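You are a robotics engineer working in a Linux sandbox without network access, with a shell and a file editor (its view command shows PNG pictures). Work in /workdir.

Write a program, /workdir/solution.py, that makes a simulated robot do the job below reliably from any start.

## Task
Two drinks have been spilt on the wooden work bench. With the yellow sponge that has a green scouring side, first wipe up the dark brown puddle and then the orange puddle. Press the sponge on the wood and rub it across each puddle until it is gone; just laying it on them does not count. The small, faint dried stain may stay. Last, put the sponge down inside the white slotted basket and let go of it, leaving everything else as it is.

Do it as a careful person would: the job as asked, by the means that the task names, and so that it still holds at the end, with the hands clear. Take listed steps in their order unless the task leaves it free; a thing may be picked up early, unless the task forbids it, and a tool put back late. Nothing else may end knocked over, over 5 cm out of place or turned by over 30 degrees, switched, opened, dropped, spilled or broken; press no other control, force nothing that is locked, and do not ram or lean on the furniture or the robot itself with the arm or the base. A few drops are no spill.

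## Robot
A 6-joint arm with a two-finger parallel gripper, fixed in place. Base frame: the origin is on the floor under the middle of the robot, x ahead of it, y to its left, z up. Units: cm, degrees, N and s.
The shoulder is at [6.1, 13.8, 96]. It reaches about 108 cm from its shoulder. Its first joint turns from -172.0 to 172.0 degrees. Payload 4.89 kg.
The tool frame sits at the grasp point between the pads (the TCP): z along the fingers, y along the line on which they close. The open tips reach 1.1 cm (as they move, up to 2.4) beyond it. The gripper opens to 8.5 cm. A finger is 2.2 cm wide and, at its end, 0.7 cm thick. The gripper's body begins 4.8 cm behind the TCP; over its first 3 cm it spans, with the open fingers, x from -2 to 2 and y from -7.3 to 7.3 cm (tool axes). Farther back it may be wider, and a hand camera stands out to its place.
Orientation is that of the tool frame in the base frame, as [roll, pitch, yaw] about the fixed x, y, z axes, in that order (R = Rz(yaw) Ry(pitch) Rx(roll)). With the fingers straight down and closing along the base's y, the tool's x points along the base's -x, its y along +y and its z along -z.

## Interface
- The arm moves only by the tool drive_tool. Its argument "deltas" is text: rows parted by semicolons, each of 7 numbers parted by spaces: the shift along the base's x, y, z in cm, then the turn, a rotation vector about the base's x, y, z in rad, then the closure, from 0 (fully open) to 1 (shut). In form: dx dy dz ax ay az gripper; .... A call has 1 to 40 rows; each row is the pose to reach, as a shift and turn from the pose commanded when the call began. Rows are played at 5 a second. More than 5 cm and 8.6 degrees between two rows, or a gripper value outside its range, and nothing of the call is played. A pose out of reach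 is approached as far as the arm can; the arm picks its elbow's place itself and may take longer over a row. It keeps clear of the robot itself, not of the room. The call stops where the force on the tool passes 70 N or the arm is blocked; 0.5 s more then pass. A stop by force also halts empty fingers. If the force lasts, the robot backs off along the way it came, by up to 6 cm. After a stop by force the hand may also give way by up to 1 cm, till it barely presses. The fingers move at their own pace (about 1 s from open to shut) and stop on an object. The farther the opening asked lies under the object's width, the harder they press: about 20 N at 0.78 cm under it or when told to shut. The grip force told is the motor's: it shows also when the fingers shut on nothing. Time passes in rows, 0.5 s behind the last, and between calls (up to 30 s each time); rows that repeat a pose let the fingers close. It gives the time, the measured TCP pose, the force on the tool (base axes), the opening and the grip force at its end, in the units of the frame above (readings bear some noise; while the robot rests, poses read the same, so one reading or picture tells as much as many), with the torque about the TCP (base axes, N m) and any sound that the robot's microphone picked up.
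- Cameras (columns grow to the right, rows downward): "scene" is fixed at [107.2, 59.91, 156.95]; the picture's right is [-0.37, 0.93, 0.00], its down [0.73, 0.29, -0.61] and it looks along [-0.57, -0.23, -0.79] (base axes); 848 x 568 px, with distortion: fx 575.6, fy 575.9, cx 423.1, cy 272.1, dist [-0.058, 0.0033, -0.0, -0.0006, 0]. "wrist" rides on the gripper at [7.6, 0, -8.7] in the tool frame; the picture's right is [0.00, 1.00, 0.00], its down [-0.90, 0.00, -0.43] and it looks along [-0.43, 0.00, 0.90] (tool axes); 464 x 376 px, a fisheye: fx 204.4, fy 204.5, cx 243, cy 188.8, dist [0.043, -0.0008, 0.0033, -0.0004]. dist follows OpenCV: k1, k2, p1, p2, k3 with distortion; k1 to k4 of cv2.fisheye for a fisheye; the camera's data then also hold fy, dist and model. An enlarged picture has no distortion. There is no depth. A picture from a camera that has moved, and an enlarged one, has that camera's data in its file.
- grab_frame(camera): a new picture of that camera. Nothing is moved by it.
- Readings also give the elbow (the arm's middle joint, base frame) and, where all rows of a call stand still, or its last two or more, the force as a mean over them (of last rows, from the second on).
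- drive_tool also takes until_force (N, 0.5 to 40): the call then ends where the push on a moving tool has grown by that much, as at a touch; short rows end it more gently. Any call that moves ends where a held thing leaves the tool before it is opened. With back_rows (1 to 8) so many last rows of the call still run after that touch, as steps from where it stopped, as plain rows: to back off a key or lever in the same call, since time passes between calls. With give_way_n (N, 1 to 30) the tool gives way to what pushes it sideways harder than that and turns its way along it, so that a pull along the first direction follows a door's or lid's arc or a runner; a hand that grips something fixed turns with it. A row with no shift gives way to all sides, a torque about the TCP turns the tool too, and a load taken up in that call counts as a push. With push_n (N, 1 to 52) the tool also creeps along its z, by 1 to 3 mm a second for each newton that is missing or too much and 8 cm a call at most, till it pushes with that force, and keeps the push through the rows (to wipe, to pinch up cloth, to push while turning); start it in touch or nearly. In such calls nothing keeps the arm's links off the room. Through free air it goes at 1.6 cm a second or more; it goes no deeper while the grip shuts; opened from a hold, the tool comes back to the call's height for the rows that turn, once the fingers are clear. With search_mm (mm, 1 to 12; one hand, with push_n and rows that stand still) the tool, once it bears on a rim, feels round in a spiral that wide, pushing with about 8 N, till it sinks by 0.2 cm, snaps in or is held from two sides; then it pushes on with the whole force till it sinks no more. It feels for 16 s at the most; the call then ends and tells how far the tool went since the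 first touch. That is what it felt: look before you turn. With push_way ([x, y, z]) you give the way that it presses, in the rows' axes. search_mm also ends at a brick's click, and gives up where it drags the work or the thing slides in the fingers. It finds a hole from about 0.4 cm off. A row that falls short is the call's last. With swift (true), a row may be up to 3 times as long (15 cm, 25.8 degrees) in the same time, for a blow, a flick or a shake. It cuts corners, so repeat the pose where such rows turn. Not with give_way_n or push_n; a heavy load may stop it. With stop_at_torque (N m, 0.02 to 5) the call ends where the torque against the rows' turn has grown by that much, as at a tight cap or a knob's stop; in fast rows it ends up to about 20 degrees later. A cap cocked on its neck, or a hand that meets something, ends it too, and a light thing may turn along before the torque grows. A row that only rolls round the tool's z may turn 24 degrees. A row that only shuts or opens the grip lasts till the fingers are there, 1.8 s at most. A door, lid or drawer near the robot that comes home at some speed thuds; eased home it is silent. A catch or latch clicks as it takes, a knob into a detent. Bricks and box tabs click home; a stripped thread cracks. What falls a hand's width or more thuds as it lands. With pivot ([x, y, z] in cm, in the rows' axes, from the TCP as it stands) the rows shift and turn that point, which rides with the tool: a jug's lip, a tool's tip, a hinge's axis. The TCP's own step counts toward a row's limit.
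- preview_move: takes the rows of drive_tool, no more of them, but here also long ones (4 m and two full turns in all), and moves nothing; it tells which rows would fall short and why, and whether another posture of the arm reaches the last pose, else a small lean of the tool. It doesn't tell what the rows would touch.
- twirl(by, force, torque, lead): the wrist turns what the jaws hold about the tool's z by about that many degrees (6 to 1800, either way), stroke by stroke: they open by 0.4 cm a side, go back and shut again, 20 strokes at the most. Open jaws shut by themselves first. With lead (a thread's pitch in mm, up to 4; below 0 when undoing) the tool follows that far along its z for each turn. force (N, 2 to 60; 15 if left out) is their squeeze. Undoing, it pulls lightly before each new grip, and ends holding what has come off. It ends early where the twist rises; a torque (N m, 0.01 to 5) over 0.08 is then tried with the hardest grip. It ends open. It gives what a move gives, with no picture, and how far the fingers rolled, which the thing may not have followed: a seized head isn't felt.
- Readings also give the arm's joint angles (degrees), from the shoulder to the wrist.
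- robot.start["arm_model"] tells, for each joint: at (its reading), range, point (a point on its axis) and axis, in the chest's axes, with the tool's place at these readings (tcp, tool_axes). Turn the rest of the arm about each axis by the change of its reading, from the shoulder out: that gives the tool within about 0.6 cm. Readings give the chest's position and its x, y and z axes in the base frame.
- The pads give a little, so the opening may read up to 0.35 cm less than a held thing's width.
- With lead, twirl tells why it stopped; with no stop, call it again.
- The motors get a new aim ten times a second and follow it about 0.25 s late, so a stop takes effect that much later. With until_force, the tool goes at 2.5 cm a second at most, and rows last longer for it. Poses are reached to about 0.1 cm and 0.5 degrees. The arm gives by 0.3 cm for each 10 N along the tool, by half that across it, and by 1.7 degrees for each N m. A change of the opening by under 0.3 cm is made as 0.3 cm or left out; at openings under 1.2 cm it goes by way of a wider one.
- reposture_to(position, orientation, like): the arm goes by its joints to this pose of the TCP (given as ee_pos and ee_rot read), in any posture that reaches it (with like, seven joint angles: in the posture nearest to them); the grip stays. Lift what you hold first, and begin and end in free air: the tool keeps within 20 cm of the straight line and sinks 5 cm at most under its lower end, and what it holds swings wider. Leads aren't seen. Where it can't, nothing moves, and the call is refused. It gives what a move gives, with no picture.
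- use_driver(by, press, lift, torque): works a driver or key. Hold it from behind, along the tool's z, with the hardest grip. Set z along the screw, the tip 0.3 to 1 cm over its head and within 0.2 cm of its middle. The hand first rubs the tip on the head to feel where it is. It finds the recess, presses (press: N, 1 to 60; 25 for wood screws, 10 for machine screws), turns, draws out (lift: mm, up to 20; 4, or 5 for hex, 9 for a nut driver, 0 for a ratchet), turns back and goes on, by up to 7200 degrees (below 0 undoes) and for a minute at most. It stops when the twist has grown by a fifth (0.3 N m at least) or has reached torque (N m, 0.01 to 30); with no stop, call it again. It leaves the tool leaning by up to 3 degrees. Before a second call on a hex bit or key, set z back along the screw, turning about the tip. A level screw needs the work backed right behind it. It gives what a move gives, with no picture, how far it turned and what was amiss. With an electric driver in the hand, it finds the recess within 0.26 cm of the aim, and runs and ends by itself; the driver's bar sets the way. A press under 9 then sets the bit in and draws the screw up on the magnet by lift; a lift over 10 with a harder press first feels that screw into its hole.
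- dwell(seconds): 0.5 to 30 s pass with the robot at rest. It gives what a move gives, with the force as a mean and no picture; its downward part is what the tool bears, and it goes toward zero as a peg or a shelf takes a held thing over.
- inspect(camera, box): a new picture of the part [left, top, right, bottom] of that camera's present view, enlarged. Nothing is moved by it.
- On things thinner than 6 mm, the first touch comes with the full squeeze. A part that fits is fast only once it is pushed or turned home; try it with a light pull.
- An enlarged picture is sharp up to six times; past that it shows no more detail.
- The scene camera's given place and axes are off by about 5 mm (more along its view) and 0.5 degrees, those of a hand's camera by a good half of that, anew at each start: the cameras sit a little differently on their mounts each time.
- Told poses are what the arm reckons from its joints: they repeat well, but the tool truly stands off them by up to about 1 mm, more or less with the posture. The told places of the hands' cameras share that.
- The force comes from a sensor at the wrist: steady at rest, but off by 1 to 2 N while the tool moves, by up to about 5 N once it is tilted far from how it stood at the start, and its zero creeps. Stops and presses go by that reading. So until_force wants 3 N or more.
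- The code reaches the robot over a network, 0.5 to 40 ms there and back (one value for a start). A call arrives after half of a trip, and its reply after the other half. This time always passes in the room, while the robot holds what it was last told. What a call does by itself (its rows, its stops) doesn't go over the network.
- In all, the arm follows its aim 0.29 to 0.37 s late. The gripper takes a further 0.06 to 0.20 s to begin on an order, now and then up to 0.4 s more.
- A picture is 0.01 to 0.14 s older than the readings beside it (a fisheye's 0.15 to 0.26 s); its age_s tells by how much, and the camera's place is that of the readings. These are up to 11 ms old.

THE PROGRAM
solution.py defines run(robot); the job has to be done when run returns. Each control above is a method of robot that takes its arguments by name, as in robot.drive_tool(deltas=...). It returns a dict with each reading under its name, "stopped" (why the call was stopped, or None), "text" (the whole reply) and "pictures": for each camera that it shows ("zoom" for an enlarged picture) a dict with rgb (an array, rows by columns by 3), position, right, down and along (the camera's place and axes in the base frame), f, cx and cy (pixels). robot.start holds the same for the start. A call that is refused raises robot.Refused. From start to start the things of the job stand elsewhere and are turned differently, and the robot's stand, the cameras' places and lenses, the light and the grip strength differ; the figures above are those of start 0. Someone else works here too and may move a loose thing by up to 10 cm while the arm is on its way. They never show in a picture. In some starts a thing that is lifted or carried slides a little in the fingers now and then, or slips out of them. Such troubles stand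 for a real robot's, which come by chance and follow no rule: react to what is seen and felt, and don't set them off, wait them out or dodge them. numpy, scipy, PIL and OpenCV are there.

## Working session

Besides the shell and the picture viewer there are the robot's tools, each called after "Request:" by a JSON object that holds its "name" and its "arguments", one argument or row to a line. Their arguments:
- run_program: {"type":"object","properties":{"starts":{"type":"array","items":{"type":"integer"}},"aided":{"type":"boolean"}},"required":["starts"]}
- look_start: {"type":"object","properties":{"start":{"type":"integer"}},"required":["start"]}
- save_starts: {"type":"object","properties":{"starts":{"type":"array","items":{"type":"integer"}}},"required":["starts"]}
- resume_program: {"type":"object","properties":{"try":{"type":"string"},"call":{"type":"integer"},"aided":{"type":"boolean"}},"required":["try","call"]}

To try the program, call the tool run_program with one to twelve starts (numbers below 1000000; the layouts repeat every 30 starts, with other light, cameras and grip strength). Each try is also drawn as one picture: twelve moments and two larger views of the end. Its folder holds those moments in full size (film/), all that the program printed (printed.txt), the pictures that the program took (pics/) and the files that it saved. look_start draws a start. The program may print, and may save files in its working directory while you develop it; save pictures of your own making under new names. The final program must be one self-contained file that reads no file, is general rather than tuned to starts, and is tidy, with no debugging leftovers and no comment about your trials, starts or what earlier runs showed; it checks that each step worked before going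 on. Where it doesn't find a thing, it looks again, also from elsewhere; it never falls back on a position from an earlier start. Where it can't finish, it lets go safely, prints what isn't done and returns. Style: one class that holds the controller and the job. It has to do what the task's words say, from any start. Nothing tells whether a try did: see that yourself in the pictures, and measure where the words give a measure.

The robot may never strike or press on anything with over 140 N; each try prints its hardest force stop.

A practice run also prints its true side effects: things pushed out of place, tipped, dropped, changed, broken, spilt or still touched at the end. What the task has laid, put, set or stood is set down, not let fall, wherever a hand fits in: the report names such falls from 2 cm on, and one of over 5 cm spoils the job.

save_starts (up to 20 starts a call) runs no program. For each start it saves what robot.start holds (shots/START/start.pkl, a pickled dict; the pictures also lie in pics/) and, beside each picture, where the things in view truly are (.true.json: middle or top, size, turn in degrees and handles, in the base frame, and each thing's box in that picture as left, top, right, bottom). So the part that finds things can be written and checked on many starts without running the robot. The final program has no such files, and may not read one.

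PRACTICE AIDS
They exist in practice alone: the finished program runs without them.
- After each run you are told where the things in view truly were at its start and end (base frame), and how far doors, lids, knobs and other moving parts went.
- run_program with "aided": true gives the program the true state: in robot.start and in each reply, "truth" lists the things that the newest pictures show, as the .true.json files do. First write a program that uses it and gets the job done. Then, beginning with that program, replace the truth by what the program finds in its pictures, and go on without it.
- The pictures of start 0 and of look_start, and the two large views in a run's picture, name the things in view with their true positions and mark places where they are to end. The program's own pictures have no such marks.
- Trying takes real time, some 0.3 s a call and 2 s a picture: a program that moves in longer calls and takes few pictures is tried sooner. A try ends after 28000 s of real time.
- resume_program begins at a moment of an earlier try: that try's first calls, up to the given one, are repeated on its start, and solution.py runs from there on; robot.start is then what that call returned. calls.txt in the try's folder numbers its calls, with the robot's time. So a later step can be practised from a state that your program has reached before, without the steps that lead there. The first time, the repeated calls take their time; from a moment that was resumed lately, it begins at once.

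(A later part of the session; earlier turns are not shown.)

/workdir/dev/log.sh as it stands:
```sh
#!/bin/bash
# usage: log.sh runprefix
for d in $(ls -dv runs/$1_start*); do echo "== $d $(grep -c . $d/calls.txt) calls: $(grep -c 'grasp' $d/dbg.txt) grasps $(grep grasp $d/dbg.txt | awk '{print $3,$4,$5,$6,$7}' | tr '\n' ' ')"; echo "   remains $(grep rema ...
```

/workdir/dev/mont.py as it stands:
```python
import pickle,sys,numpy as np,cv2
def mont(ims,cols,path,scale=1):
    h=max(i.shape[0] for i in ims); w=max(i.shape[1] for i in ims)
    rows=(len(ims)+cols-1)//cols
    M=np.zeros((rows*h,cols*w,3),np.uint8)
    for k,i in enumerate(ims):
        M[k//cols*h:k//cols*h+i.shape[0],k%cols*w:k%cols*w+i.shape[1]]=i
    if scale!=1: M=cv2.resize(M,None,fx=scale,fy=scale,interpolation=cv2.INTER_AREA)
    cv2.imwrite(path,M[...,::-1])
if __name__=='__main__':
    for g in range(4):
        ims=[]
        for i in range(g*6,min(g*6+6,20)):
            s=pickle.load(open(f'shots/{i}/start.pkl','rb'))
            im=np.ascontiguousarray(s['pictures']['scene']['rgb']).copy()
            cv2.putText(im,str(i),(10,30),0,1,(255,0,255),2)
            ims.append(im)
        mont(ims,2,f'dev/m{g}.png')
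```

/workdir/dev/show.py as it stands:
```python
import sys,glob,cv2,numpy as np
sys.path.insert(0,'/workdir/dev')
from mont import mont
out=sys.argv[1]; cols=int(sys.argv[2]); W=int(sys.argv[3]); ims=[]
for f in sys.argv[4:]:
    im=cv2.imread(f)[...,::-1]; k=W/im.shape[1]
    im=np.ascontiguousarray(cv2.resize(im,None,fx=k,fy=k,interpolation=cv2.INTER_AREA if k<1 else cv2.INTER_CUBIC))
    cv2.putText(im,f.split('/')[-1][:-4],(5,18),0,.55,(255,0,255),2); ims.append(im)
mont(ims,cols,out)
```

Request:
{"name": "run_program", "arguments": {
  "starts": [13,7,3,2],
  "aided": true
}}

```text
start 13: the program ran to its end; ended at 128 s after 90 calls; force stops 0; side effects: none; picture: runs/011_start13/film.png
truly, at the start (base frame, cm): sponge middle [83.1, 50.9, 77.6]; white basket top [56.4, 60.6, 76.3], turned -48.0 degrees; slotted basket middle [56.4, 60.6, 80.5], turned -51.0 degrees
truly, at the end (base frame, cm): sponge middle [57.0, 60.2, 78.0]; white basket top [56.4, 60.6, 76.3], turned -48.0 degrees; slotted basket middle [56.4, 60.6, 80.5], turned -51.0 degrees; handkerchief middle [74.7, 80.0, 77.9], its own corners [[57.2, 81.7, 77.9], [73.1, 62.7, 78.0], [92.0, 78.7, 77.9], [76.6, 97.4, 78.1]], 100% lying open; table ironing board middle [68.3, 87.8, 76.9], turned -51.0 degrees; left bench drawer middle [58.9, 68.4, 64.5], slid to 0.0 (shut 0.0, open 32.0); iron heat dial middle [65.5, 103.1, 90.9], turned to 0.0 degrees (shut 0.0, open 270.0); iron middle [65.3, 103.3, 92.1], turned -59.0 degrees
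truly, parts that move: left bench drawer slides from 0 (shut) to 320 (open) mm: 0 at the start, 0 to 0 on the way, 0 at the end; right bench drawer slides from 0 (shut) to 320 (open) mm: 0 at the start, 0 to 0 on the way, 0 at the end; disc player play key slides from 0 (shut) to 2 (open) mm: -0 at the start, -0 to -0 on the way, -0 at the end; disc player open catch slides from 0 (shut) to 6 (open) mm: -0 at the start, -0 to -0 on the way, -0 at the end; disc player skip key slides from 0 (shut) to 2 (open) mm: -0 at the start, -0 to -0 on the way, -0 at the end; disc player lid turns from 0 (shut) to 100 (open) degrees: 0.1 at the start, 0.1 to 0.1 on the way, 0.1 at the end; iron heat dial turns from 0 (shut) to 270 (open) degrees: 0 at the start, 0 to 0 on the way, 0 at the end
beside
Trying again: the sponge is not between the fingers.
Both puddles are wiped up and the sponge lies in the basket.

start 7: the program ran to its end; ended at 130 s after 86 calls; force stops 0; side effects: none; picture: runs/011_start7/film.png
truly, at the start (base frame, cm): sponge middle [66.1, 40.6, 77.6]; white basket top [43.5, 73.1, 76.3], turned -41.0 degrees
truly, at the end (base frame, cm): sponge middle [44.2, 73.0, 78.0]; white basket top [43.5, 73.1, 76.3], turned -41.0 degrees; slotted basket middle [43.5, 73.1, 80.5], turned -44.0 degrees; handkerchief middle [59.5, 94.5, 77.9], its own corners [[41.8, 94.2, 77.9], [59.9, 77.1, 78.0], [76.8, 95.3, 77.9], [59.3, 112.0, 78.1]], 100% lying open; table ironing board middle [52.2, 101.5, 76.9], turned -44.0 degrees; iron heat dial middle [47.7, 116.4, 90.9], turned to 0.0 degrees (shut 0.0, open 270.0); iron middle [47.4, 116.6, 92.1], turned -52.0 degrees
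truly, parts that move: right bench drawer slides from 0 (shut) to 320 (open) mm: 0 at the start, 0 to 0 on the way, 0 at the end; left bench drawer slides from 0 (shut) to 320 (open) mm: 0 at the start, 0 to 0 on the way, 0 at the end; disc player play key slides from 0 (shut) to 2 (open) mm: -0 at the start, -0 to -0 on the way, -0 at the end; disc player skip key slides from 0 (shut) to 2 (open) mm: -0 at the start, -0 to -0 on the way, -0 at the end; disc player open catch slides from 0 (shut) to 6 (open) mm: -0 at the start, -0 to -0 on the way, -0 at the end; disc player lid turns from 0 (shut) to 100 (open) degrees: 0.1 at the start, 0.1 to 0.1 on the way, 0.1 at the end; iron heat dial turns from 0 (shut) to 270 (open) degrees: 0 at the start, 0 to 0 on the way, 0 at the end
beside
Trying again: the sponge is not between the fingers.
Both puddles are wiped up and the sponge lies in the basket.

start 3: the program ran to its end; ended at 134 s after 86 calls; force stops 0; side effects: none; picture: runs/011_start3/film.png
truly, at the start (base frame, cm): sponge middle [80.1, 43.6, 77.6]; white basket top [53.9, 68.5, 76.3], turned -47.0 degrees
truly, at the end (base frame, cm): sponge middle [54.0, 68.4, 78.0]; white basket top [53.9, 68.5, 76.3], turned -47.0 degrees; slotted basket middle [53.9, 68.5, 80.5], turned -50.0 degrees; handkerchief middle [71.8, 88.4, 77.9], its own corners [[54.2, 89.7, 77.9], [70.6, 71.0, 78.0], [89.1, 87.5, 77.9], [73.3, 105.7, 78.1]], 100% lying open; table ironing board middle [65.2, 96.0, 76.9], turned -50.0 degrees; left bench drawer middle [56.2, 76.5, 64.5], slid to 0.0 (shut 0.0, open 32.0); iron heat dial middle [62.1, 111.2, 90.9], turned to 0.0 degrees (shut 0.0, open 270.0); iron middle [61.9, 111.5, 92.1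], turned -58.0 degrees
truly, parts that move: right bench drawer slides from 0 (shut) to 320 (open) mm: 0 at the start, 0 to 0 on the way, 0 at the end; left bench drawer slides from 0 (shut) to 320 (open) mm: 0 at the start, 0 to 0 on the way, 0 at the end; disc player play key slides from 0 (shut) to 2 (open) mm: -0 at the start, -0 to -0 on the way, -0 at the end; disc player skip key slides from 0 (shut) to 2 (open) mm: -0 at the start, -0 to -0 on the way, -0 at the end; disc player open catch slides from 0 (shut) to 6 (open) mm: -0 at the start, -0 to -0 on the way, -0 at the end; disc player lid turns from 0 (shut) to 100 (open) degrees: 0.1 at the start, 0.1 to 0.1 on the way, 0.1 at the end; iron heat dial turns from 0 (shut) to 270 (open) degrees: 0 at the start, 0 to 0 on the way, 0 at the end
beside
Trying again: the sponge is not between the fingers.
Both puddles are wiped up and the sponge lies in the basket.

start 2: the program ran to its end; ended at 111 s after 73 calls; force stops 0; side effects: none; picture: runs/011_start2/film.png
truly, at the start (base frame, cm): sponge middle [59.4, 49.3, 77.6]; white basket top [38.9, 76.4, 76.3], turned -36.0 degrees
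truly, at the end (base frame, cm): sponge middle [39.4, 76.4, 78.0]; white basket top [38.9, 76.4, 76.3], turned -36.0 degrees; slotted basket middle [38.9, 76.4, 80.5], turned -39.0 degrees; handkerchief middle [52.9, 99.2, 77.9], its own corners [[35.4, 97.2, 77.9], [54.9, 81.8, 78.0], [70.1, 101.4, 77.9], [51.2, 116.5, 78.1]], 100% lying open; table ironing board middle [45.0, 105.5, 76.9], turned -39.0 degrees; left bench drawer middle [39.7, 84.6, 64.5], slid to 0.0 (shut 0.0, open 32.0); iron heat dial middle [39.2, 119.8, 90.9], turned to 0.0 degrees (shut 0.0, open 270.0); iron middle [38.9, 120.0, 92.1], turned -47.0 degrees
truly, parts that move: right bench drawer slides from 0 (shut) to 320 (open) mm: 0 at the start, 0 to 0 on the way, 0 at the end; left bench drawer slides from 0 (shut) to 320 (open) mm: 0 at the start, 0 to 0 on the way, 0 at the end; disc player play key slides from 0 (shut) to 2 (open) mm: -0 at the start, -0 to -0 on the way, -0 at the end; disc player skip key slides from 0 (shut) to 2 (open) mm: -0 at the start, -0 to -0 on the way, -0 at the end; disc player open catch slides from 0 (shut) to 6 (open) mm: -0 at the start, -0 to -0 on the way, -0 at the end; disc player lid turns from 0 (shut) to 100 (open) degrees: 0.1 at the start, 0.1 to 0.1 on the way, 0.1 at the end; iron heat dial turns from 0 (shut) to 270 (open) degrees: 0 at the start, 0 to 0 on the way, 0 at the end
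beside
Trying again: the sponge is not between the fingers.
Both puddles are wiped up and the sponge lies in the basket.
```

```bash
cd /workdir && for i in 13 7 3 2; do echo == $i; grep -A7 "drag" runs/011_start$i/dbg.txt | cut -c1-140; done | head -50; dev/log.sh 011 | cut -c1-200; python3 dev/show.py /tmp/a.png 4 400 $(ls runs/011_start13/pics/*_wrist.png | sed -n 9,16p)
```

```text
== 13
== 7
   drag [54.07749939 63.92750549] [ 5.14429538 -3.08807789] [128.05884036   0.           0.        ]
      drive 1 [] 37.4 [64.12, 60.78, 99.71] [-0.5, 0.1, 0.1] 1.48 0.1 None []
      drive 14 [] 40.8 [54.04, 63.94, 89.52] [0.5, 0.4, 0.6] 1.48 0.0 None []
      drive 20 ['until_force'] 45.0 [54.09, 63.93, 81.56] [0.3, 0.1, 2.2] 1.48 0.0 stopped in row 18: the force on the tool changed by as mu
      drive 4 ['push_n', 'push_way'] 46.6 [59.24, 60.78, 81.49] [-0.6, 1.3, 3.0] 1.48 0.0 None []
      drive 5 [] 48.2 [59.24, 60.8, 89.37] [-0.1, 0.3, -0.5] 1.48 0.0 None []
      drive 1 [] 50.0 [59.24, 60.79, 89.38] [0.0, 0.2, 0.0] 8.51 0.0 None []
      drive 13 [] 53.3 [57.03, 68.01, 100.79] [0.6, 0.8, -0.3] 8.51 0.0 None []
== 3
   drag [68.4881134  62.82839966] [ 3.53688042 -4.84669752] [15.1510214  0.         0.       ]
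      drive 1 [] 36.8 [73.43, 54.1, 99.78] [-0.3, 0.3, 0.3] 1.56 0.0 None []
      drive 6 [] 38.7 [68.43, 62.86, 89.48] [-0.4, 0.1, 0.7] 1.56 0.0 None []
      drive 20 ['until_force'] 43.0 [68.52, 62.82, 81.46] [0.0, 0.0, 2.0] 1.56 0.1 stopped in row 19: the force on the tool changed by as mu
      drive 4 ['push_n', 'push_way'] 44.5 [71.96, 58.0, 81.4] [-1.2, 2.2, 3.0] 1.52 0.1 None []
      drive 5 [] 46.2 [72.0, 57.98, 89.4] [0.0, 0.2, 0.1] 1.56 0.2 None []
      drive 1 [] 48.1 [72.0, 57.98, 89.4] [0.0, 0.1, 0.4] 8.48 0.0 None []
      drive 7 [] 50.2 [70.86, 65.22, 100.73] [-0.1, -0.1, 0.1] 8.48 0.1 None []
== 2
== runs/011_start2 73 calls: 2 grasps 15. 0.] True [0.17 0.05] 15. 0.] True [ 0.28 
   remains 106.6 0.0 82.1 0.0  | plans 4 0.000 3.3;4 0.000 4.0; | touch T1.47 T1.48 T1.55 
   seat -4.54/-0.02 -4.98/-0.02 -4.54/-0.03 -4.87/0.03 -4.93/-0.02 -4.92/0.02 -4.89/0.02 -4.87/-0.00 -4.89/-0.00  | zmin 78.93
== runs/011_start3 86 calls: 2 grasps 15. 0.] True [ 0.24 15. 0.] True [0.3 0.05] 
   remains 87.7 0.0 92.7 0.0  | plans 4 0.000 4.0;5 0.000 4.0; | touch T1.72 T1.73 T1.93 
   seat -4.52/-0.08 -4.88/-0.03 -4.53/-0.07 -4.89/-0.05 -5.00/0.01 -4.97/-0.04 -4.94/0.01 -4.90/-0.05 -4.91/-0.07  | zmin 79.22
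== runs/011_start7 86 calls: 2 grasps 15. 0.] True [0.19 0.02] 15. 0.] True [0.23 0.03] 
   remains 59.8 0.0 90.9 0.0  | plans 4 0.000 4.0;5 0.000 4.0; | touch T1.82 T1.94 T2.16 
   seat -4.48/-0.26 -4.87/-0.24 -4.53/-0.26 -4.95/-0.26 -5.03/-0.23 -5.03/-0.31 -4.97/-0.23 -5.01/-0.19 -5.03/-0.33  | zmin 79.24
== runs/011_start13 90 calls: 3 grasps 15. 0.] True [0.15 0.05] 30. -8.] False [0.16 0.18] 15. 0.] True [0.1 0.09] 
   remains 75.0 0.0 91.3 0.0  | plans 4 0.000 4.0;4 0.000 4.0; | touch T1.86 T1.83 T1.77 T1.94 
   seat -4.54/-0.31 -4.87/-0.28 -4.15/-0.09 -4.58/-0.32 -5.01/-0.29 -5.05/-0.24 -5.07/-0.21 -5.02/-0.23 -4.92/-0.26 -5.06/-0.21  | zmin 79.17
```

View /tmp/a.png

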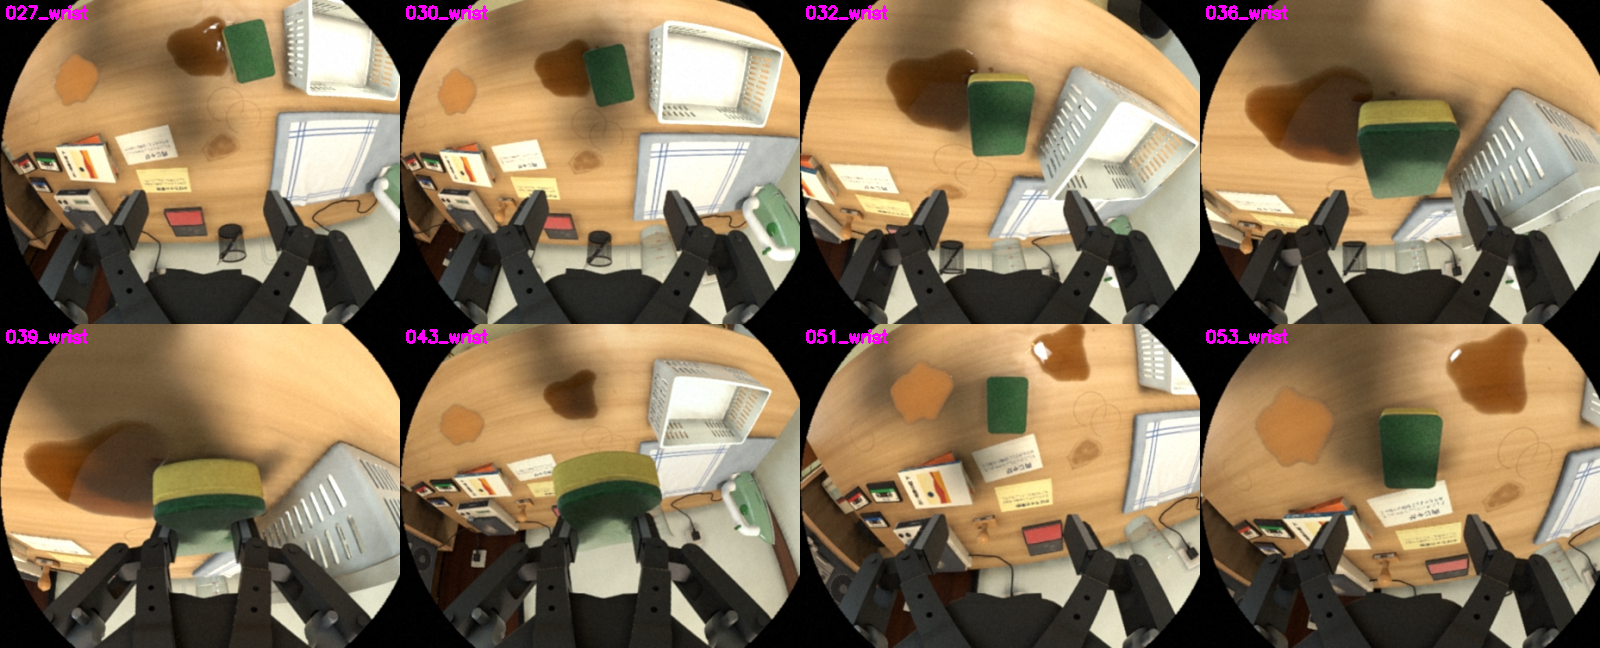

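```bash
cd /workdir && cp dev/main.py solution.py && cp dev/main.py dev/main_v3.py
```

```text
(no output)
```

Request:
{"name": "run_program", "arguments": {
  "starts": [30,61,92,123,154,185,216,247,278,309,340,371]
}}

```text
start 30: the program ran to its end; ended at 112 s after 70 calls; force stops 0; side effects: none; picture: runs/012_start30/film.png
truly, at the start (base frame, cm): sponge middle [75.9, 58.0, 77.6]; white basket top [51.8, 64.8, 76.3], turned -46.0 degrees; slotted basket middle [51.8, 64.8, 80.5], turned -49.0 degrees
truly, at the end (base frame, cm): sponge middle [52.6, 64.9, 78.0]; white basket top [51.8, 64.8, 76.3], turned -46.0 degrees; slotted basket middle [51.8, 64.8, 80.5], turned -49.0 degrees; handkerchief middle [69.6, 84.8, 77.9], its own corners [[52.0, 86.0, 77.9], [68.5, 67.4, 78.0], [86.9, 84.1, 77.9], [70.9, 102.2, 78.1]], 100% lying open; table ironing board middle [63.0, 92.4, 76.9], turned -49.0 degrees; iron heat dial middle [59.7, 107.6, 90.9], turned to 0.0 degrees (shut 0.0, open 270.0); iron middle [59.5, 107.8, 92.1], turned -57.0 degrees
truly, parts that move: right bench drawer slides from 0 (shut) to 320 (open) mm: 0 at the start, 0 to 0 on the way, 0 at the end; left bench drawer slides from 0 (shut) to 320 (open) mm: 0 at the start, 0 to 0 on the way, 0 at the end; disc player play key slides from 0 (shut) to 2 (open) mm: -0 at the start, -0 to -0 on the way, -0 at the end; disc player skip key slides from 0 (shut) to 2 (open) mm: -0 at the start, -0 to -0 on the way, -0 at the end; disc player open catch slides from 0 (shut) to 6 (open) mm: -0 at the start, -0 to -0 on the way, -0 at the end; disc player lid turns from 0 (shut) to 100 (open) degrees: 0.1 at the start, 0.1 to 0.1 on the way, 0.1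 at the end; iron heat dial turns from 0 (shut) to 270 (open) degrees: 0 at the start, 0 to 0 on the way, 0 at the end
Both puddles are wiped up and the sponge lies in the basket.

start 61: the program ran to its end; ended at 116 s after 70 calls; force stops 0; side effects: none; picture: runs/012_start61/film.png
truly, at the start (base frame, cm): sponge middle [68.0, 72.3, 77.6]; white basket top [43.1, 74.4, 76.3], turned -36.0 degrees
truly, at the end (base frame, cm): sponge middle [43.6, 74.2, 78.0]; white basket top [43.1, 74.4, 76.3], turned -36.0 degrees; slotted basket middle [43.1, 74.4, 80.5], turned -39.0 degrees; handkerchief middle [57.2, 97.1, 77.9], its own corners [[39.6, 95.3, 77.9], [59.1, 79.8, 78.0], [74.3, 99.4, 77.9], [55.5, 114.5, 78.1]], 100% lying open; table ironing board middle [49.3, 103.5, 76.9], turned -39.0 degrees; iron heat dial middle [43.5, 117.9, 90.9], turned to 0.0 degrees (shut 0.0, open 270.0); iron middle [43.3, 118.1, 92.1], turned -48.0 degrees
truly, parts that move: right bench drawer slides from 0 (shut) to 320 (open) mm: 0 at the start, 0 to 0 on the way, 0 at the end; left bench drawer slides from 0 (shut) to 320 (open) mm: 0 at the start, 0 to 0 on the way, 0 at the end; disc player play key slides from 0 (shut) to 2 (open) mm: -0 at the start, -0 to -0 on the way, -0 at the end; disc player skip key slides from 0 (shut) to 2 (open) mm: -0 at the start, -0 to -0 on the way, -0 at the end; disc player open catch slides from 0 (shut) to 6 (open) mm: -0 at the start, -0 to -0 on the way, -0 at the end; disc player lid turns from 0 (shut) to 100 (open) degrees: 0.1 at the start, 0.1 to 0.1 on the way, 0.1 at the end; iron heat dial turns from 0 (shut) to 270 (open) degrees: 0 at the start, 0 to 0 on the way, 0 at the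 end
Both puddles are wiped up and the sponge lies in the basket.

start 92: the program ran to its end; ended at 90 s after 53 calls; force stops 0; side effects: none; picture: runs/012_start92/film.png
truly, at the start (base frame, cm): sponge middle [59.4, 49.3, 77.6]; white basket top [38.9, 76.4, 76.3], turned -36.0 degrees
truly, at the end (base frame, cm): sponge middle [39.3, 76.6, 78.0]; white basket top [38.9, 76.4, 76.3], turned -36.0 degrees; slotted basket middle [38.9, 76.4, 80.5], turned -39.0 degrees; handkerchief middle [52.9, 99.2, 77.9], its own corners [[35.4, 97.2, 77.9], [54.9, 81.8, 78.0], [70.1, 101.4, 77.9], [51.2, 116.5, 78.1]], 100% lying open; table ironing board middle [45.0, 105.5, 76.9], turned -39.0 degrees; left bench drawer middle [39.7, 84.6, 64.5], slid to 0.0 (shut 0.0, open 32.0); iron heat dial middle [39.2, 119.8, 90.9], turned to 0.0 degrees (shut 0.0, open 270.0); iron middle [38.9, 120.0, 92.1], turned -47.0 degrees
truly, parts that move: right bench drawer slides from 0 (shut) to 320 (open) mm: 0 at the start, 0 to 0 on the way, 0 at the end; left bench drawer slides from 0 (shut) to 320 (open) mm: 0 at the start, 0 to 0 on the way, 0 at the end; disc player play key slides from 0 (shut) to 2 (open) mm: -0 at the start, -0 to -0 on the way, -0 at the end; disc player skip key slides from 0 (shut) to 2 (open) mm: -0 at the start, -0 to -0 on the way, -0 at the end; disc player open catch slides from 0 (shut) to 6 (open) mm: -0 at the start, -0 to -0 on the way, -0 at the end; disc player lid turns from 0 (shut) to 100 (open) degrees: 0.1 at the start, 0.1 to 0.1 on the way, 0.1 at the end; iron heat dial turns from 0 (shut) to 270 (open) degrees: 0 at the start, 0 to 0 on the way, 0 at the end
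Both puddles are wiped up and the sponge lies in the basket.

start 123: the program ran to its end; ended at 89 s after 53 calls; force stops 0; side effects: none; picture: runs/012_start123/film.png
truly, at the start (base frame, cm): sponge middle [80.1, 43.6, 77.6]; white basket top [53.9, 68.5, 76.3], turned -47.0 degrees
truly, at the end (base frame, cm): sponge middle [54.3, 68.5, 78.0]; white basket top [53.9, 68.5, 76.3], turned -47.0 degrees; slotted basket middle [53.9, 68.5, 80.5], turned -50.0 degrees; handkerchief middle [71.8, 88.4, 77.9], its own corners [[54.2, 89.7, 77.9], [70.6, 71.0, 78.0], [89.1, 87.5, 77.9], [73.3, 105.7, 78.1]], 100% lying open; table ironing board middle [65.2, 96.0, 76.9], turned -50.0 degrees; iron heat dial middle [62.1, 111.2, 90.9], turned to 0.0 degrees (shut 0.0, open 270.0); iron middle [61.9, 111.5, 92.1], turned -58.0 degrees
truly, parts that move: disc player play key slides from 0 (shut) to 2 (open) mm: -0 at the start, -0 to -0 on the way, -0 at the end; disc player skip key slides from 0 (shut) to 2 (open) mm: -0 at the start, -0 to -0 on the way, -0 at the end; disc player open catch slides from 0 (shut) to 6 (open) mm: -0 at the start, -0 to -0 on the way, -0 at the end; disc player lid turns from 0 (shut) to 100 (open) degrees: 0.1 at the start, 0.1 to 0.1 on the way, 0.1 at the end; iron heat dial turns from 0 (shut) to 270 (open) degrees: 0 at the start, 0 to 0 on the way, 0 at the end
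Both puddles are wiped up and the sponge lies in the basket.

start 154: the program ran to its end; ended at 95 s after 61 calls; force stops 0; side effects: none; picture: runs/012_start154/film.png
truly, at the start (base frame, cm): sponge middle [68.0, 61.4, 77.6]; white basket top [43.0, 69.0, 76.3], turned -42.0 degrees; slotted basket middle [43.0, 69.0, 80.5], turned -45.0 degrees
truly, at the end (base frame, cm): sponge middle [43.5, 69.3, 78.0]; white basket top [43.0, 69.0, 76.3], turned -42.0 degrees; slotted basket middle [43.0, 69.0, 80.5], turned -45.0 degrees; handkerchief middle [59.2, 90.2, 77.9], its own corners [[41.6, 90.1, 77.9], [59.4, 72.8, 78.0], [76.5, 90.8, 77.9], [59.2, 107.7, 78.1]], 100% lying open; table ironing board middle [52.0, 97.3, 76.9], turned -45.0 degrees; left bench drawer middle [44.6, 77.1, 64.5], slid to 0.0 (shut 0.0, open 32.0); iron heat dial middle [47.6, 112.2, 90.9], turned to 0.0 degrees (shut 0.0, open 270.0); iron middle [47.3, 112.4, 92.1], turned -53.0 degrees
truly, parts that move: left bench drawer slides from 0 (shut) to 320 (open) mm: 0 at the start, 0 to 0 on the way, 0 at the end; right bench drawer slides from 0 (shut) to 320 (open) mm: 0 at the start, 0 to 0 on the way, 0 at the end; disc player play key slides from 0 (shut) to 2 (open) mm: -0 at the start, -0 to -0 on the way, -0 at the end; disc player skip key slides from 0 (shut) to 2 (open) mm: -0 at the start, -0 to -0 on the way, -0 at the end; disc player open catch slides from 0 (shut) to 6 (open) mm: -0 at the start, -0 to -0 on the way, -0 at the end; disc player lid turns from 0 (shut) to 100 (open) degrees: 0.1 at the start, 0.1 to 0.1 on the way, 0.1 at the end; iron heat dial turns from 0 (shut) to 270 (open) degrees: 0 at the start, 0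 to 0 on the way, 0 at the end
Both puddles are wiped up and the sponge lies in the basket.

start 185: the program ran to its end; ended at 110 s after 70 calls; force stops 0; side effects: none; picture: runs/012_start185/film.png
truly, at the start (base frame, cm): sponge middle [70.2, 73.9, 77.6]; white basket top [45.5, 74.5, 76.3], turned -39.0 degrees
truly, at the end (base frame, cm): sponge middle [45.9, 74.6, 78.0]; white basket top [45.5, 74.5, 76.3], turned -39.0 degrees; slotted basket middle [45.5, 74.5, 80.5], turned -42.0 degrees; handkerchief middle [60.5, 96.6, 77.9], its own corners [[42.9, 95.5, 77.9], [61.7, 79.2, 78.0], [77.7, 98.1, 77.9], [59.6, 114.0, 78.1]], 100% lying open; table ironing board middle [52.9, 103.3, 76.9], turned -42.0 degrees; left bench drawer middle [46.7, 82.7, 64.5], slid to 0.0 (shut 0.0, open 32.0); iron heat dial middle [47.7, 117.9, 90.9], turned to 0.0 degrees (shut 0.0, open 270.0); iron middle [47.5, 118.1, 92.1], turned -50.0 degrees
truly, parts that move: left bench drawer slides from 0 (shut) to 320 (open) mm: 0 at the start, 0 to 0 on the way, 0 at the end; right bench drawer slides from 0 (shut) to 320 (open) mm: 0 at the start, 0 to 0 on the way, 0 at the end; disc player play key slides from 0 (shut) to 2 (open) mm: -0 at the start, -0 to -0 on the way, -0 at the end; disc player skip key slides from 0 (shut) to 2 (open) mm: -0 at the start, -0 to -0 on the way, -0 at the end; disc player open catch slides from 0 (shut) to 6 (open) mm: -0 at the start, -0 to -0 on the way, -0 at the end; disc player lid turns from 0 (shut) to 100 (open) degrees: 0.1 at the start, 0.1 to 0.1 on the way, 0.1 at the end; iron heat dial turns from 0 (shut) to 270 (open) degrees: 0 at the start, 0 to 0 on the way, 0 at the end
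Both puddles are wiped up and the sponge lies in the basket.

start 216: the program ran to its end; ended at 89 s after 54 calls; force stops 0; side effects: none; picture: runs/012_start216/film.png
truly, at the start (base frame, cm): sponge middle [76.0, 42.2, 77.6]; white basket top [44.3, 67.5, 76.3], turned -43.0 degrees; slotted basket middle [44.3, 67.5, 80.5], turned -46.0 degrees
truly, at the end (base frame, cm): sponge middle [44.7, 67.5, 78.0]; white basket top [44.3, 67.5, 76.3], turned -43.0 degrees; slotted basket middle [44.3, 67.5, 80.5], turned -46.0 degrees; handkerchief middle [61.1, 88.3, 77.9], its own corners [[43.5, 88.7, 77.9], [60.8, 70.8, 78.0], [78.4, 88.3, 77.9], [61.7, 105.7, 78.1]], 100% lying open; table ironing board middle [54.2, 95.6, 76.9], turned -46.0 degrees; left bench drawer middle [46.2, 75.5, 64.5], slid to 0.0 (shut 0.0, open 32.0); iron heat dial middle [50.2, 110.6, 90.9], turned to 0.0 degrees (shut 0.0, open 270.0); iron middle [50.0, 110.8, 92.1], turned -55.0 degrees
truly, parts that move: right bench drawer slides from 0 (shut) to 320 (open) mm: 0 at the start, 0 to 0 on the way, 0 at the end; disc player play key slides from 0 (shut) to 2 (open) mm: -0 at the start, -0 to -0 on the way, -0 at the end; disc player open catch slides from 0 (shut) to 6 (open) mm: -0 at the start, -0 to -0 on the way, -0 at the end; disc player skip key slides from 0 (shut) to 2 (open) mm: -0 at the start, -0 to -0 on the way, -0 at the end; disc player lid turns from 0 (shut) to 100 (open) degrees: 0.1 at the start, 0.1 to 0.1 on the way, 0.1 at the end; left bench drawer slides from 0 (shut) to 320 (open) mm: 0 at the start, 0 to 0 on the way, 0 at the end; iron heat dial turns from 0 (shut) to 270 (open) degrees: 0 at the start, 0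 to 0 on the way, 0 at the end
Both puddles are wiped up and the sponge lies in the basket.

start 247: the program ran to its end; ended at 97 s after 62 calls; force stops 0; side effects: none; picture: runs/012_start247/film.png
truly, at the start (base frame, cm): sponge middle [66.1, 40.6, 77.6]; white basket top [43.5, 73.1, 76.3], turned -41.0 degrees
truly, at the end (base frame, cm): sponge middle [43.6, 72.9, 78.0]; white basket top [43.5, 73.1, 76.3], turned -41.0 degrees; slotted basket middle [43.5, 73.1, 80.5], turned -44.0 degrees; handkerchief middle [59.5, 94.5, 77.9], its own corners [[41.8, 94.2, 77.9], [59.9, 77.1, 78.0], [76.8, 95.3, 77.9], [59.3, 112.0, 78.1]], 100% lying open; table ironing board middle [52.2, 101.5, 76.9], turned -44.0 degrees; iron heat dial middle [47.7, 116.4, 90.9], turned to 0.0 degrees (shut 0.0, open 270.0); iron middle [47.4, 116.6, 92.1], turned -52.0 degrees
truly, parts that move: right bench drawer slides from 0 (shut) to 320 (open) mm: 0 at the start, 0 to 0 on the way, 0 at the end; left bench drawer slides from 0 (shut) to 320 (open) mm: 0 at the start, 0 to 0 on the way, 0 at the end; disc player play key slides from 0 (shut) to 2 (open) mm: -0 at the start, -0 to -0 on the way, -0 at the end; disc player skip key slides from 0 (shut) to 2 (open) mm: -0 at the start, -0 to -0 on the way, -0 at the end; disc player open catch slides from 0 (shut) to 6 (open) mm: -0 at the start, -0 to -0 on the way, -0 at the end; disc player lid turns from 0 (shut) to 100 (open) degrees: 0.1 at the start, 0.1 to 0.1 on the way, 0.1 at the end; iron heat dial turns from 0 (shut) to 270 (open) degrees: 0 at the start, 0 to 0 on the way, 0 at the end
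Both puddles are wiped up and the sponge lies in the basket.

start 278: the program ran to its end; ended at 89 s after 53 calls; force stops 0; side effects: none; picture: runs/012_start278/film.png
truly, at the start (base frame, cm): sponge middle [72.3, 31.1, 77.6]; white basket top [54.8, 63.4, 76.3], turned -47.0 degrees
truly, at the end (base frame, cm): sponge middle [55.2, 63.1, 78.0]; white basket top [54.8, 63.4, 76.3], turned -47.0 degrees; slotted basket middle [54.8, 63.4, 80.5], turned -50.0 degrees; handkerchief middle [72.9, 83.1, 77.9], its own corners [[55.3, 84.5, 77.9], [71.6, 65.7, 78.0], [90.2, 82.1, 77.9], [74.5, 100.4, 78.1]], 100% lying open; table ironing board middle [66.4, 90.8, 76.9], turned -50.0 degrees; left bench drawer middle [57.2, 71.3, 64.5], slid to 0.0 (shut 0.0, open 32.0); iron middle [63.2, 106.2, 92.1], turned -58.0 degrees
truly, parts that move: right bench drawer slides from 0 (shut) to 320 (open) mm: 0 at the start, 0 to 0 on the way, 0 at the end; left bench drawer slides from 0 (shut) to 320 (open) mm: 0 at the start, 0 to 0 on the way, 0 at the end; disc player play key slides from 0 (shut) to 2 (open) mm: -0 at the start, -0 to -0 on the way, -0 at the end; disc player skip key slides from 0 (shut) to 2 (open) mm: -0 at the start, -0 to -0 on the way, -0 at the end; disc player open catch slides from 0 (shut) to 6 (open) mm: -0 at the start, -0 to -0 on the way, -0 at the end; disc player lid turns from 0 (shut) to 100 (open) degrees: 0.1 at the start, 0.1 to 0.1 on the way, 0.1 at the end; iron heat dial turns from 0 (shut) to 270 (open) degrees: 0 at the start, 0 to 0 on the way, 0 at the end
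Both puddles are wiped up and the sponge lies in the basket.

start 309: the program ran to its end; ended at 111 s after 70 calls; force stops 0; side effects: none; picture: runs/012_start309/film.png
truly, at the start (base frame, cm): sponge middle [70.5, 67.0, 77.6]; white basket top [42.1, 73.3, 76.3], turned -38.0 degrees
truly, at the end (base frame, cm): sponge middle [43.0, 73.1, 78.0]; white basket top [42.1, 73.3, 76.3], turned -38.0 degrees; slotted basket middle [42.1, 73.3, 80.5], turned -41.0 degrees; handkerchief middle [56.8, 95.6, 77.9], its own corners [[39.2, 94.3, 77.9], [58.2, 78.3, 78.0], [74.0, 97.4, 77.9], [55.6, 113.0, 78.1]], 100% lying open; table ironing board middle [49.1, 102.2, 76.9], turned -41.0 degrees; left bench drawer middle [43.2, 81.5, 64.5], slid to 0.0 (shut 0.0, open 32.0); iron heat dial middle [43.7, 116.7, 90.9], turned to 0.0 degrees (shut 0.0, open 270.0); iron middle [43.4, 116.9, 92.1], turned -49.0 degrees
truly, parts that move: right bench drawer slides from 0 (shut) to 320 (open) mm: 0 at the start, 0 to 0 on the way, 0 at the end; left bench drawer slides from 0 (shut) to 320 (open) mm: 0 at the start, 0 to 0 on the way, 0 at the end; disc player play key slides from 0 (shut) to 2 (open) mm: -0 at the start, -0 to -0 on the way, -0 at the end; disc player skip key slides from 0 (shut) to 2 (open) mm: -0 at the start, -0 to -0 on the way, -0 at the end; disc player open catch slides from 0 (shut) to 6 (open) mm: -0 at the start, -0 to -0 on the way, -0 at the end; disc player lid turns from 0 (shut) to 100 (open) degrees: 0.1 at the start, 0.1 to 0.1 on the way, 0.1 at the end; iron heat dial turns from 0 (shut) to 270 (open) degrees: 0 at the start, 0 to 0 on the way, 0 at the end
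Both puddles are wiped up and the sponge lies in the basket.

start 340: the program ran to its end; ended at 90 s after 53 calls; force stops 0; side effects: none; picture: runs/012_start340/film.png
truly, at the start (base frame, cm): sponge middle [86.9, 41.0, 77.6]
truly, at the end (base frame, cm): sponge middle [56.2, 66.0, 78.0]; white basket top [56.0, 66.0, 76.3], turned -44.0 degrees; slotted basket middle [56.0, 66.0, 80.5], turned -47.0 degrees; handkerchief middle [73.1, 86.5, 77.9], its own corners [[55.5, 87.1, 77.9], [72.6, 69.1, 78.0], [90.4, 86.3, 77.9], [73.9, 103.9, 78.1]], 100% lying open; table ironing board middle [66.3, 93.9, 76.9], turned -47.0 degrees; left bench drawer middle [58.0, 74.0, 64.5], slid to 0.0 (shut 0.0, open 32.0); iron heat dial middle [62.5, 109.0, 90.9], turned to 0.0 degrees (shut 0.0, open 270.0); iron middle [62.3, 109.2, 92.1], turned -56.0 degrees
truly, parts that move: right bench drawer slides from 0 (shut) to 320 (open) mm: 0 at the start, 0 to 0 on the way, 0 at the end; left bench drawer slides from 0 (shut) to 320 (open) mm: 0 at the start, 0 to 0 on the way, 0 at the end; disc player play key slides from 0 (shut) to 2 (open) mm: -0 at the start, -0 to -0 on the way, -0 at the end; disc player skip key slides from 0 (shut) to 2 (open) mm: -0 at the start, -0 to -0 on the way, -0 at the end; disc player open catch slides from 0 (shut) to 6 (open) mm: -0 at the start, -0 to -0 on the way, -0 at the end; disc player lid turns from 0 (shut) to 100 (open) degrees: 0.1 at the start, 0.1 to 0.1 on the way, 0.1 at the end; iron heat dial turns from 0 (shut) to 270 (open) degrees: 0 at the start, 0 to 0 on the way, 0 at the end
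Both puddles are wiped up and the sponge lies in the basket.

start 371: the program ran to its end; ended at 83 s after 53 calls; force stops 0; side effects: none; picture: runs/012_start371/film.png
truly, at the start (base frame, cm): sponge middle [71.8, 69.2, 77.6]; white basket top [47.9, 71.9, 76.3], turned -40.0 degrees
truly, at the end (base frame, cm): sponge middle [48.3, 72.1, 78.0]; white basket top [47.9, 71.9, 76.3], turned -40.0 degrees; slotted basket middle [47.9, 71.9, 80.5], turned -43.0 degrees; handkerchief middle [63.3, 93.7, 77.9], its own corners [[45.7, 93.0, 77.9], [64.2, 76.3, 78.0], [80.6, 94.9, 77.9], [62.7, 111.2, 78.1]], 100% lying open; table ironing board middle [55.9, 100.6, 76.9], turned -43.0 degrees; iron middle [50.7, 115.5, 92.1], turned -51.0 degrees
truly, parts that move: disc player play key slides from 0 (shut) to 2 (open) mm: -0 at the start, -0 to -0 on the way, -0 at the end; disc player skip key slides from 0 (shut) to 2 (open) mm: -0 at the start, -0 to -0 on the way, -0 at the end; disc player open catch slides from 0 (shut) to 6 (open) mm: -0 at the start, -0 to -0 on the way, -0 at the end; disc player lid turns from 0 (shut) to 100 (open) degrees: 0.1 at the start, 0.1 to 0.1 on the way, 0.1 at the end; iron heat dial turns from 0 (shut) to 270 (open) degrees: 0 at the start, 0 to 0 on the way, 0 at the end
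Both puddles are wiped up and the sponge lies in the basket.
```

```bash
cd /workdir; ls; ls runs | tail -20; cat dev/log.sh; bash dev/log.sh 012 | head -150
```

```text
dev
pics
runs
shots
solution.py
start0
010_start15
010_start4
010_start6
010_start7
011_start13
011_start2
011_start3
011_start7
012_start123
012_start154
012_start185
012_start216
012_start247
012_start278
012_start30
012_start309
012_start340
012_start371
012_start61
012_start92
#!/bin/bash
# usage: log.sh runprefix
for d in $(ls -dv runs/$1_start*); do echo "== $d $(grep -c . $d/calls.txt) calls: $(grep -c 'grasp' $d/dbg.txt) grasps $(grep grasp $d/dbg.txt | awk '{print $3,$4,$5,$6,$7}' | tr '\n' ' ')"; echo "   remains $(grep remains $d/dbg.txt | awk '{printf "%s ", ($3=="None"?"None":sprintf("%.1f",$3))}') | plans $(grep plan $d/dbg.txt | awk '{print $(NF-4),$(NF-2),$NF}' | tr '\n' ';') | touch $(grep '  touch' $d/dbg.txt | awk '{print substr($2,1,1) $3}' | tr '\n' ' ')"; echo "   seat $(grep seat $d/dbg.txt | awk '{print $2"/"$3}' | tr '\n' ' ') | zmin $(grep push_n $d/dbg.txt | sed 's/.*push_way...[0-9. ]*\[[^]]* \([0-9.]*\)\].*/\1/' | sort -n | head -1)"; grep drive $d/dbg.txt | grep -v "None \[\]" | grep -v "changed by as much as was asked" | cut -c1-250 | head -4; grep "sponge None\|basket None" $d/dbg.txt | head -3; done
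== runs/012_start30 70 calls: 2 grasps 0. 0.] False [-0.15 0.02] 15. 0.] True [0.04 0.02] 
   remains 102.8 0.0 79.7 0.0  | plans 4 0.000 3.1;4 0.000 4.0; | touch T1.69 T1.56 T1.65 T1.7 
   seat -4.76/-0.06 -4.48/-0.07 -4.85/-0.10 -4.95/-0.06 -4.94/-0.12 -4.90/-0.13 -4.93/-0.03 -4.95/-0.14  | zmin 79.0
== runs/012_start61 70 calls: 2 grasps 22. 0.] False [ 0.38 15. 0.] True [0.16 0.03] 
   remains 107.1 0.0 81.2 0.0  | plans 4 0.000 3.2;4 0.000 4.0; | touch T1.91 T1.75 T1.86 T1.83 
   seat -4.37/-0.19 -4.53/-0.25 -4.98/-0.26 -4.98/-0.23 -5.03/-0.26 -4.98/-0.24 -4.94/-0.22 -5.01/-0.31  | zmin 79.09
== runs/012_start92 53 calls: 1 grasps 15. 0.] True [ 0.12 
   remains 104.7 0.0 83.9 0.0  | plans 4 0.000 3.4;4 0.000 4.0; | touch T1.61 T1.68 T1.84 
   seat -4.48/-0.08 -4.88/-0.04 -4.99/-0.07 -4.98/-0.03 -5.01/0.01 -4.99/-0.10 -4.98/-0.09  | zmin 79.19
== runs/012_start123 53 calls: 1 grasps 15. 0.] True [ 0.26 
   remains 106.5 0.0 90.7 0.0  | plans 4 0.000 3.4;4 0.000 4.0; | touch T1.76 T1.84 T1.96 
   seat -4.44/-0.23 -4.88/-0.20 -4.92/-0.15 -4.92/-0.21 -4.91/-0.22 -4.97/-0.20 -4.94/-0.30  | zmin 79.09
== runs/012_start154 61 calls: 1 grasps 15. 0.] True [0.08 0.01] 
   remains 90.6 1.0 0.0 78.9 0.0  | plans 4 0.000 3.6;2 0.000 4.0;4 0.000 4.0; | touch T1.74 T1.72 T1.69 T1.81 
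   seat -4.53/0.14 -4.88/0.14 -4.95/0.12 -5.02/0.08 -4.95/0.12 -4.93/0.08 -4.98/0.12 -5.02/0.07  | zmin 79.1
== runs/012_start185 70 calls: 2 grasps 22. 0.] False [0.23 0.05] 15. 0.] True [ 0.05 
   remains 106.2 0.0 81.1 0.0  | plans 4 0.000 3.1;4 0.000 4.0; | touch T1.7 T1.78 T1.72 T1.86 
   seat -4.50/0.06 -4.56/0.01 -4.96/0.04 -5.02/0.04 -4.96/-0.07 -5.02/0.07 -4.98/0.04 -5.02/-0.02  | zmin 79.18
== runs/012_start216 54 calls: 1 grasps 15. 0.] True [ 0.1 
   remains 91.7 0.0 92.4 0.0  | plans 4 0.000 3.3;5 0.000 4.0; | touch T1.8 T1.83 T1.97 
   seat -4.60/-0.21 -4.93/-0.20 -5.03/-0.20 -5.03/-0.21 -5.01/-0.18 -5.07/-0.18 -5.03/-0.17  | zmin 79.06
== runs/012_start247 62 calls: 1 grasps 15. 0.] True [0.42 0.03] 
   remains 97.3 0.3 0.0 87.2 0.0  | plans 4 0.000 3.4;2 0.000 4.0;5 0.000 4.0; | touch T1.76 T1.81 T1.78 T1.92 
   seat -4.51/-0.09 -4.92/-0.11 -4.97/-0.06 -4.89/-0.16 -5.03/-0.06 -5.01/-0.12 -5.01/-0.12 -4.96/-0.15  | zmin 79.2
== runs/012_start278 53 calls: 1 grasps 15. 0.] True [0.18 0.03] 
   remains 92.7 0.0 90.7 0.0  | plans 4 0.000 3.3;4 0.000 4.0; | touch T1.73 T1.76 T1.89 
   seat -4.48/-0.18 -4.92/-0.15 -4.94/-0.14 -4.94/-0.11 -4.93/-0.11 -4.88/-0.14 -4.94/-0.20  | zmin 79.13
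== runs/012_start309 70 calls: 2 grasps 15. 4.] False [0.16 0.05] 15. 0.] True [0.22 0.02] 
   remains 106.2 0.0 88.4 0.0  | plans 4 0.000 3.0;4 0.000 4.0; | touch T1.74 T1.64 T1.65 T1.85 
   seat -4.53/-0.29 -4.39/-0.24 -4.82/-0.23 -4.88/-0.17 -4.82/-0.23 -4.84/-0.17 -4.83/-0.19 -4.84/-0.29  | zmin 79.07
== runs/012_start340 53 calls: 1 grasps 15. 0.] True [0.21 0.01] 
   remains 92.8 0.0 89.7 0.0  | plans 4 0.000 3.4;4 0.000 4.0; | touch T1.76 T1.8 T1.96 
   seat -4.55/-0.07 -5.03/-0.10 -5.04/-0.06 -5.06/-0.07 -5.00/-0.05 -5.00/-0.07 -5.02/-0.12  | zmin 79.17
== runs/012_start371 53 calls: 1 grasps 15. 0.] True [ 0.23 
   remains 92.0 0.0 82.7 0.0  | plans 4 0.000 3.4;4 0.000 4.0; | touch T1.79 T1.93 T1.94 
   seat -4.52/-0.01 -4.84/-0.06 -4.97/-0.02 -4.96/-0.01 -4.92/-0.02 -4.92/-0.08 -4.90/-0.06  | zmin 79.23
```

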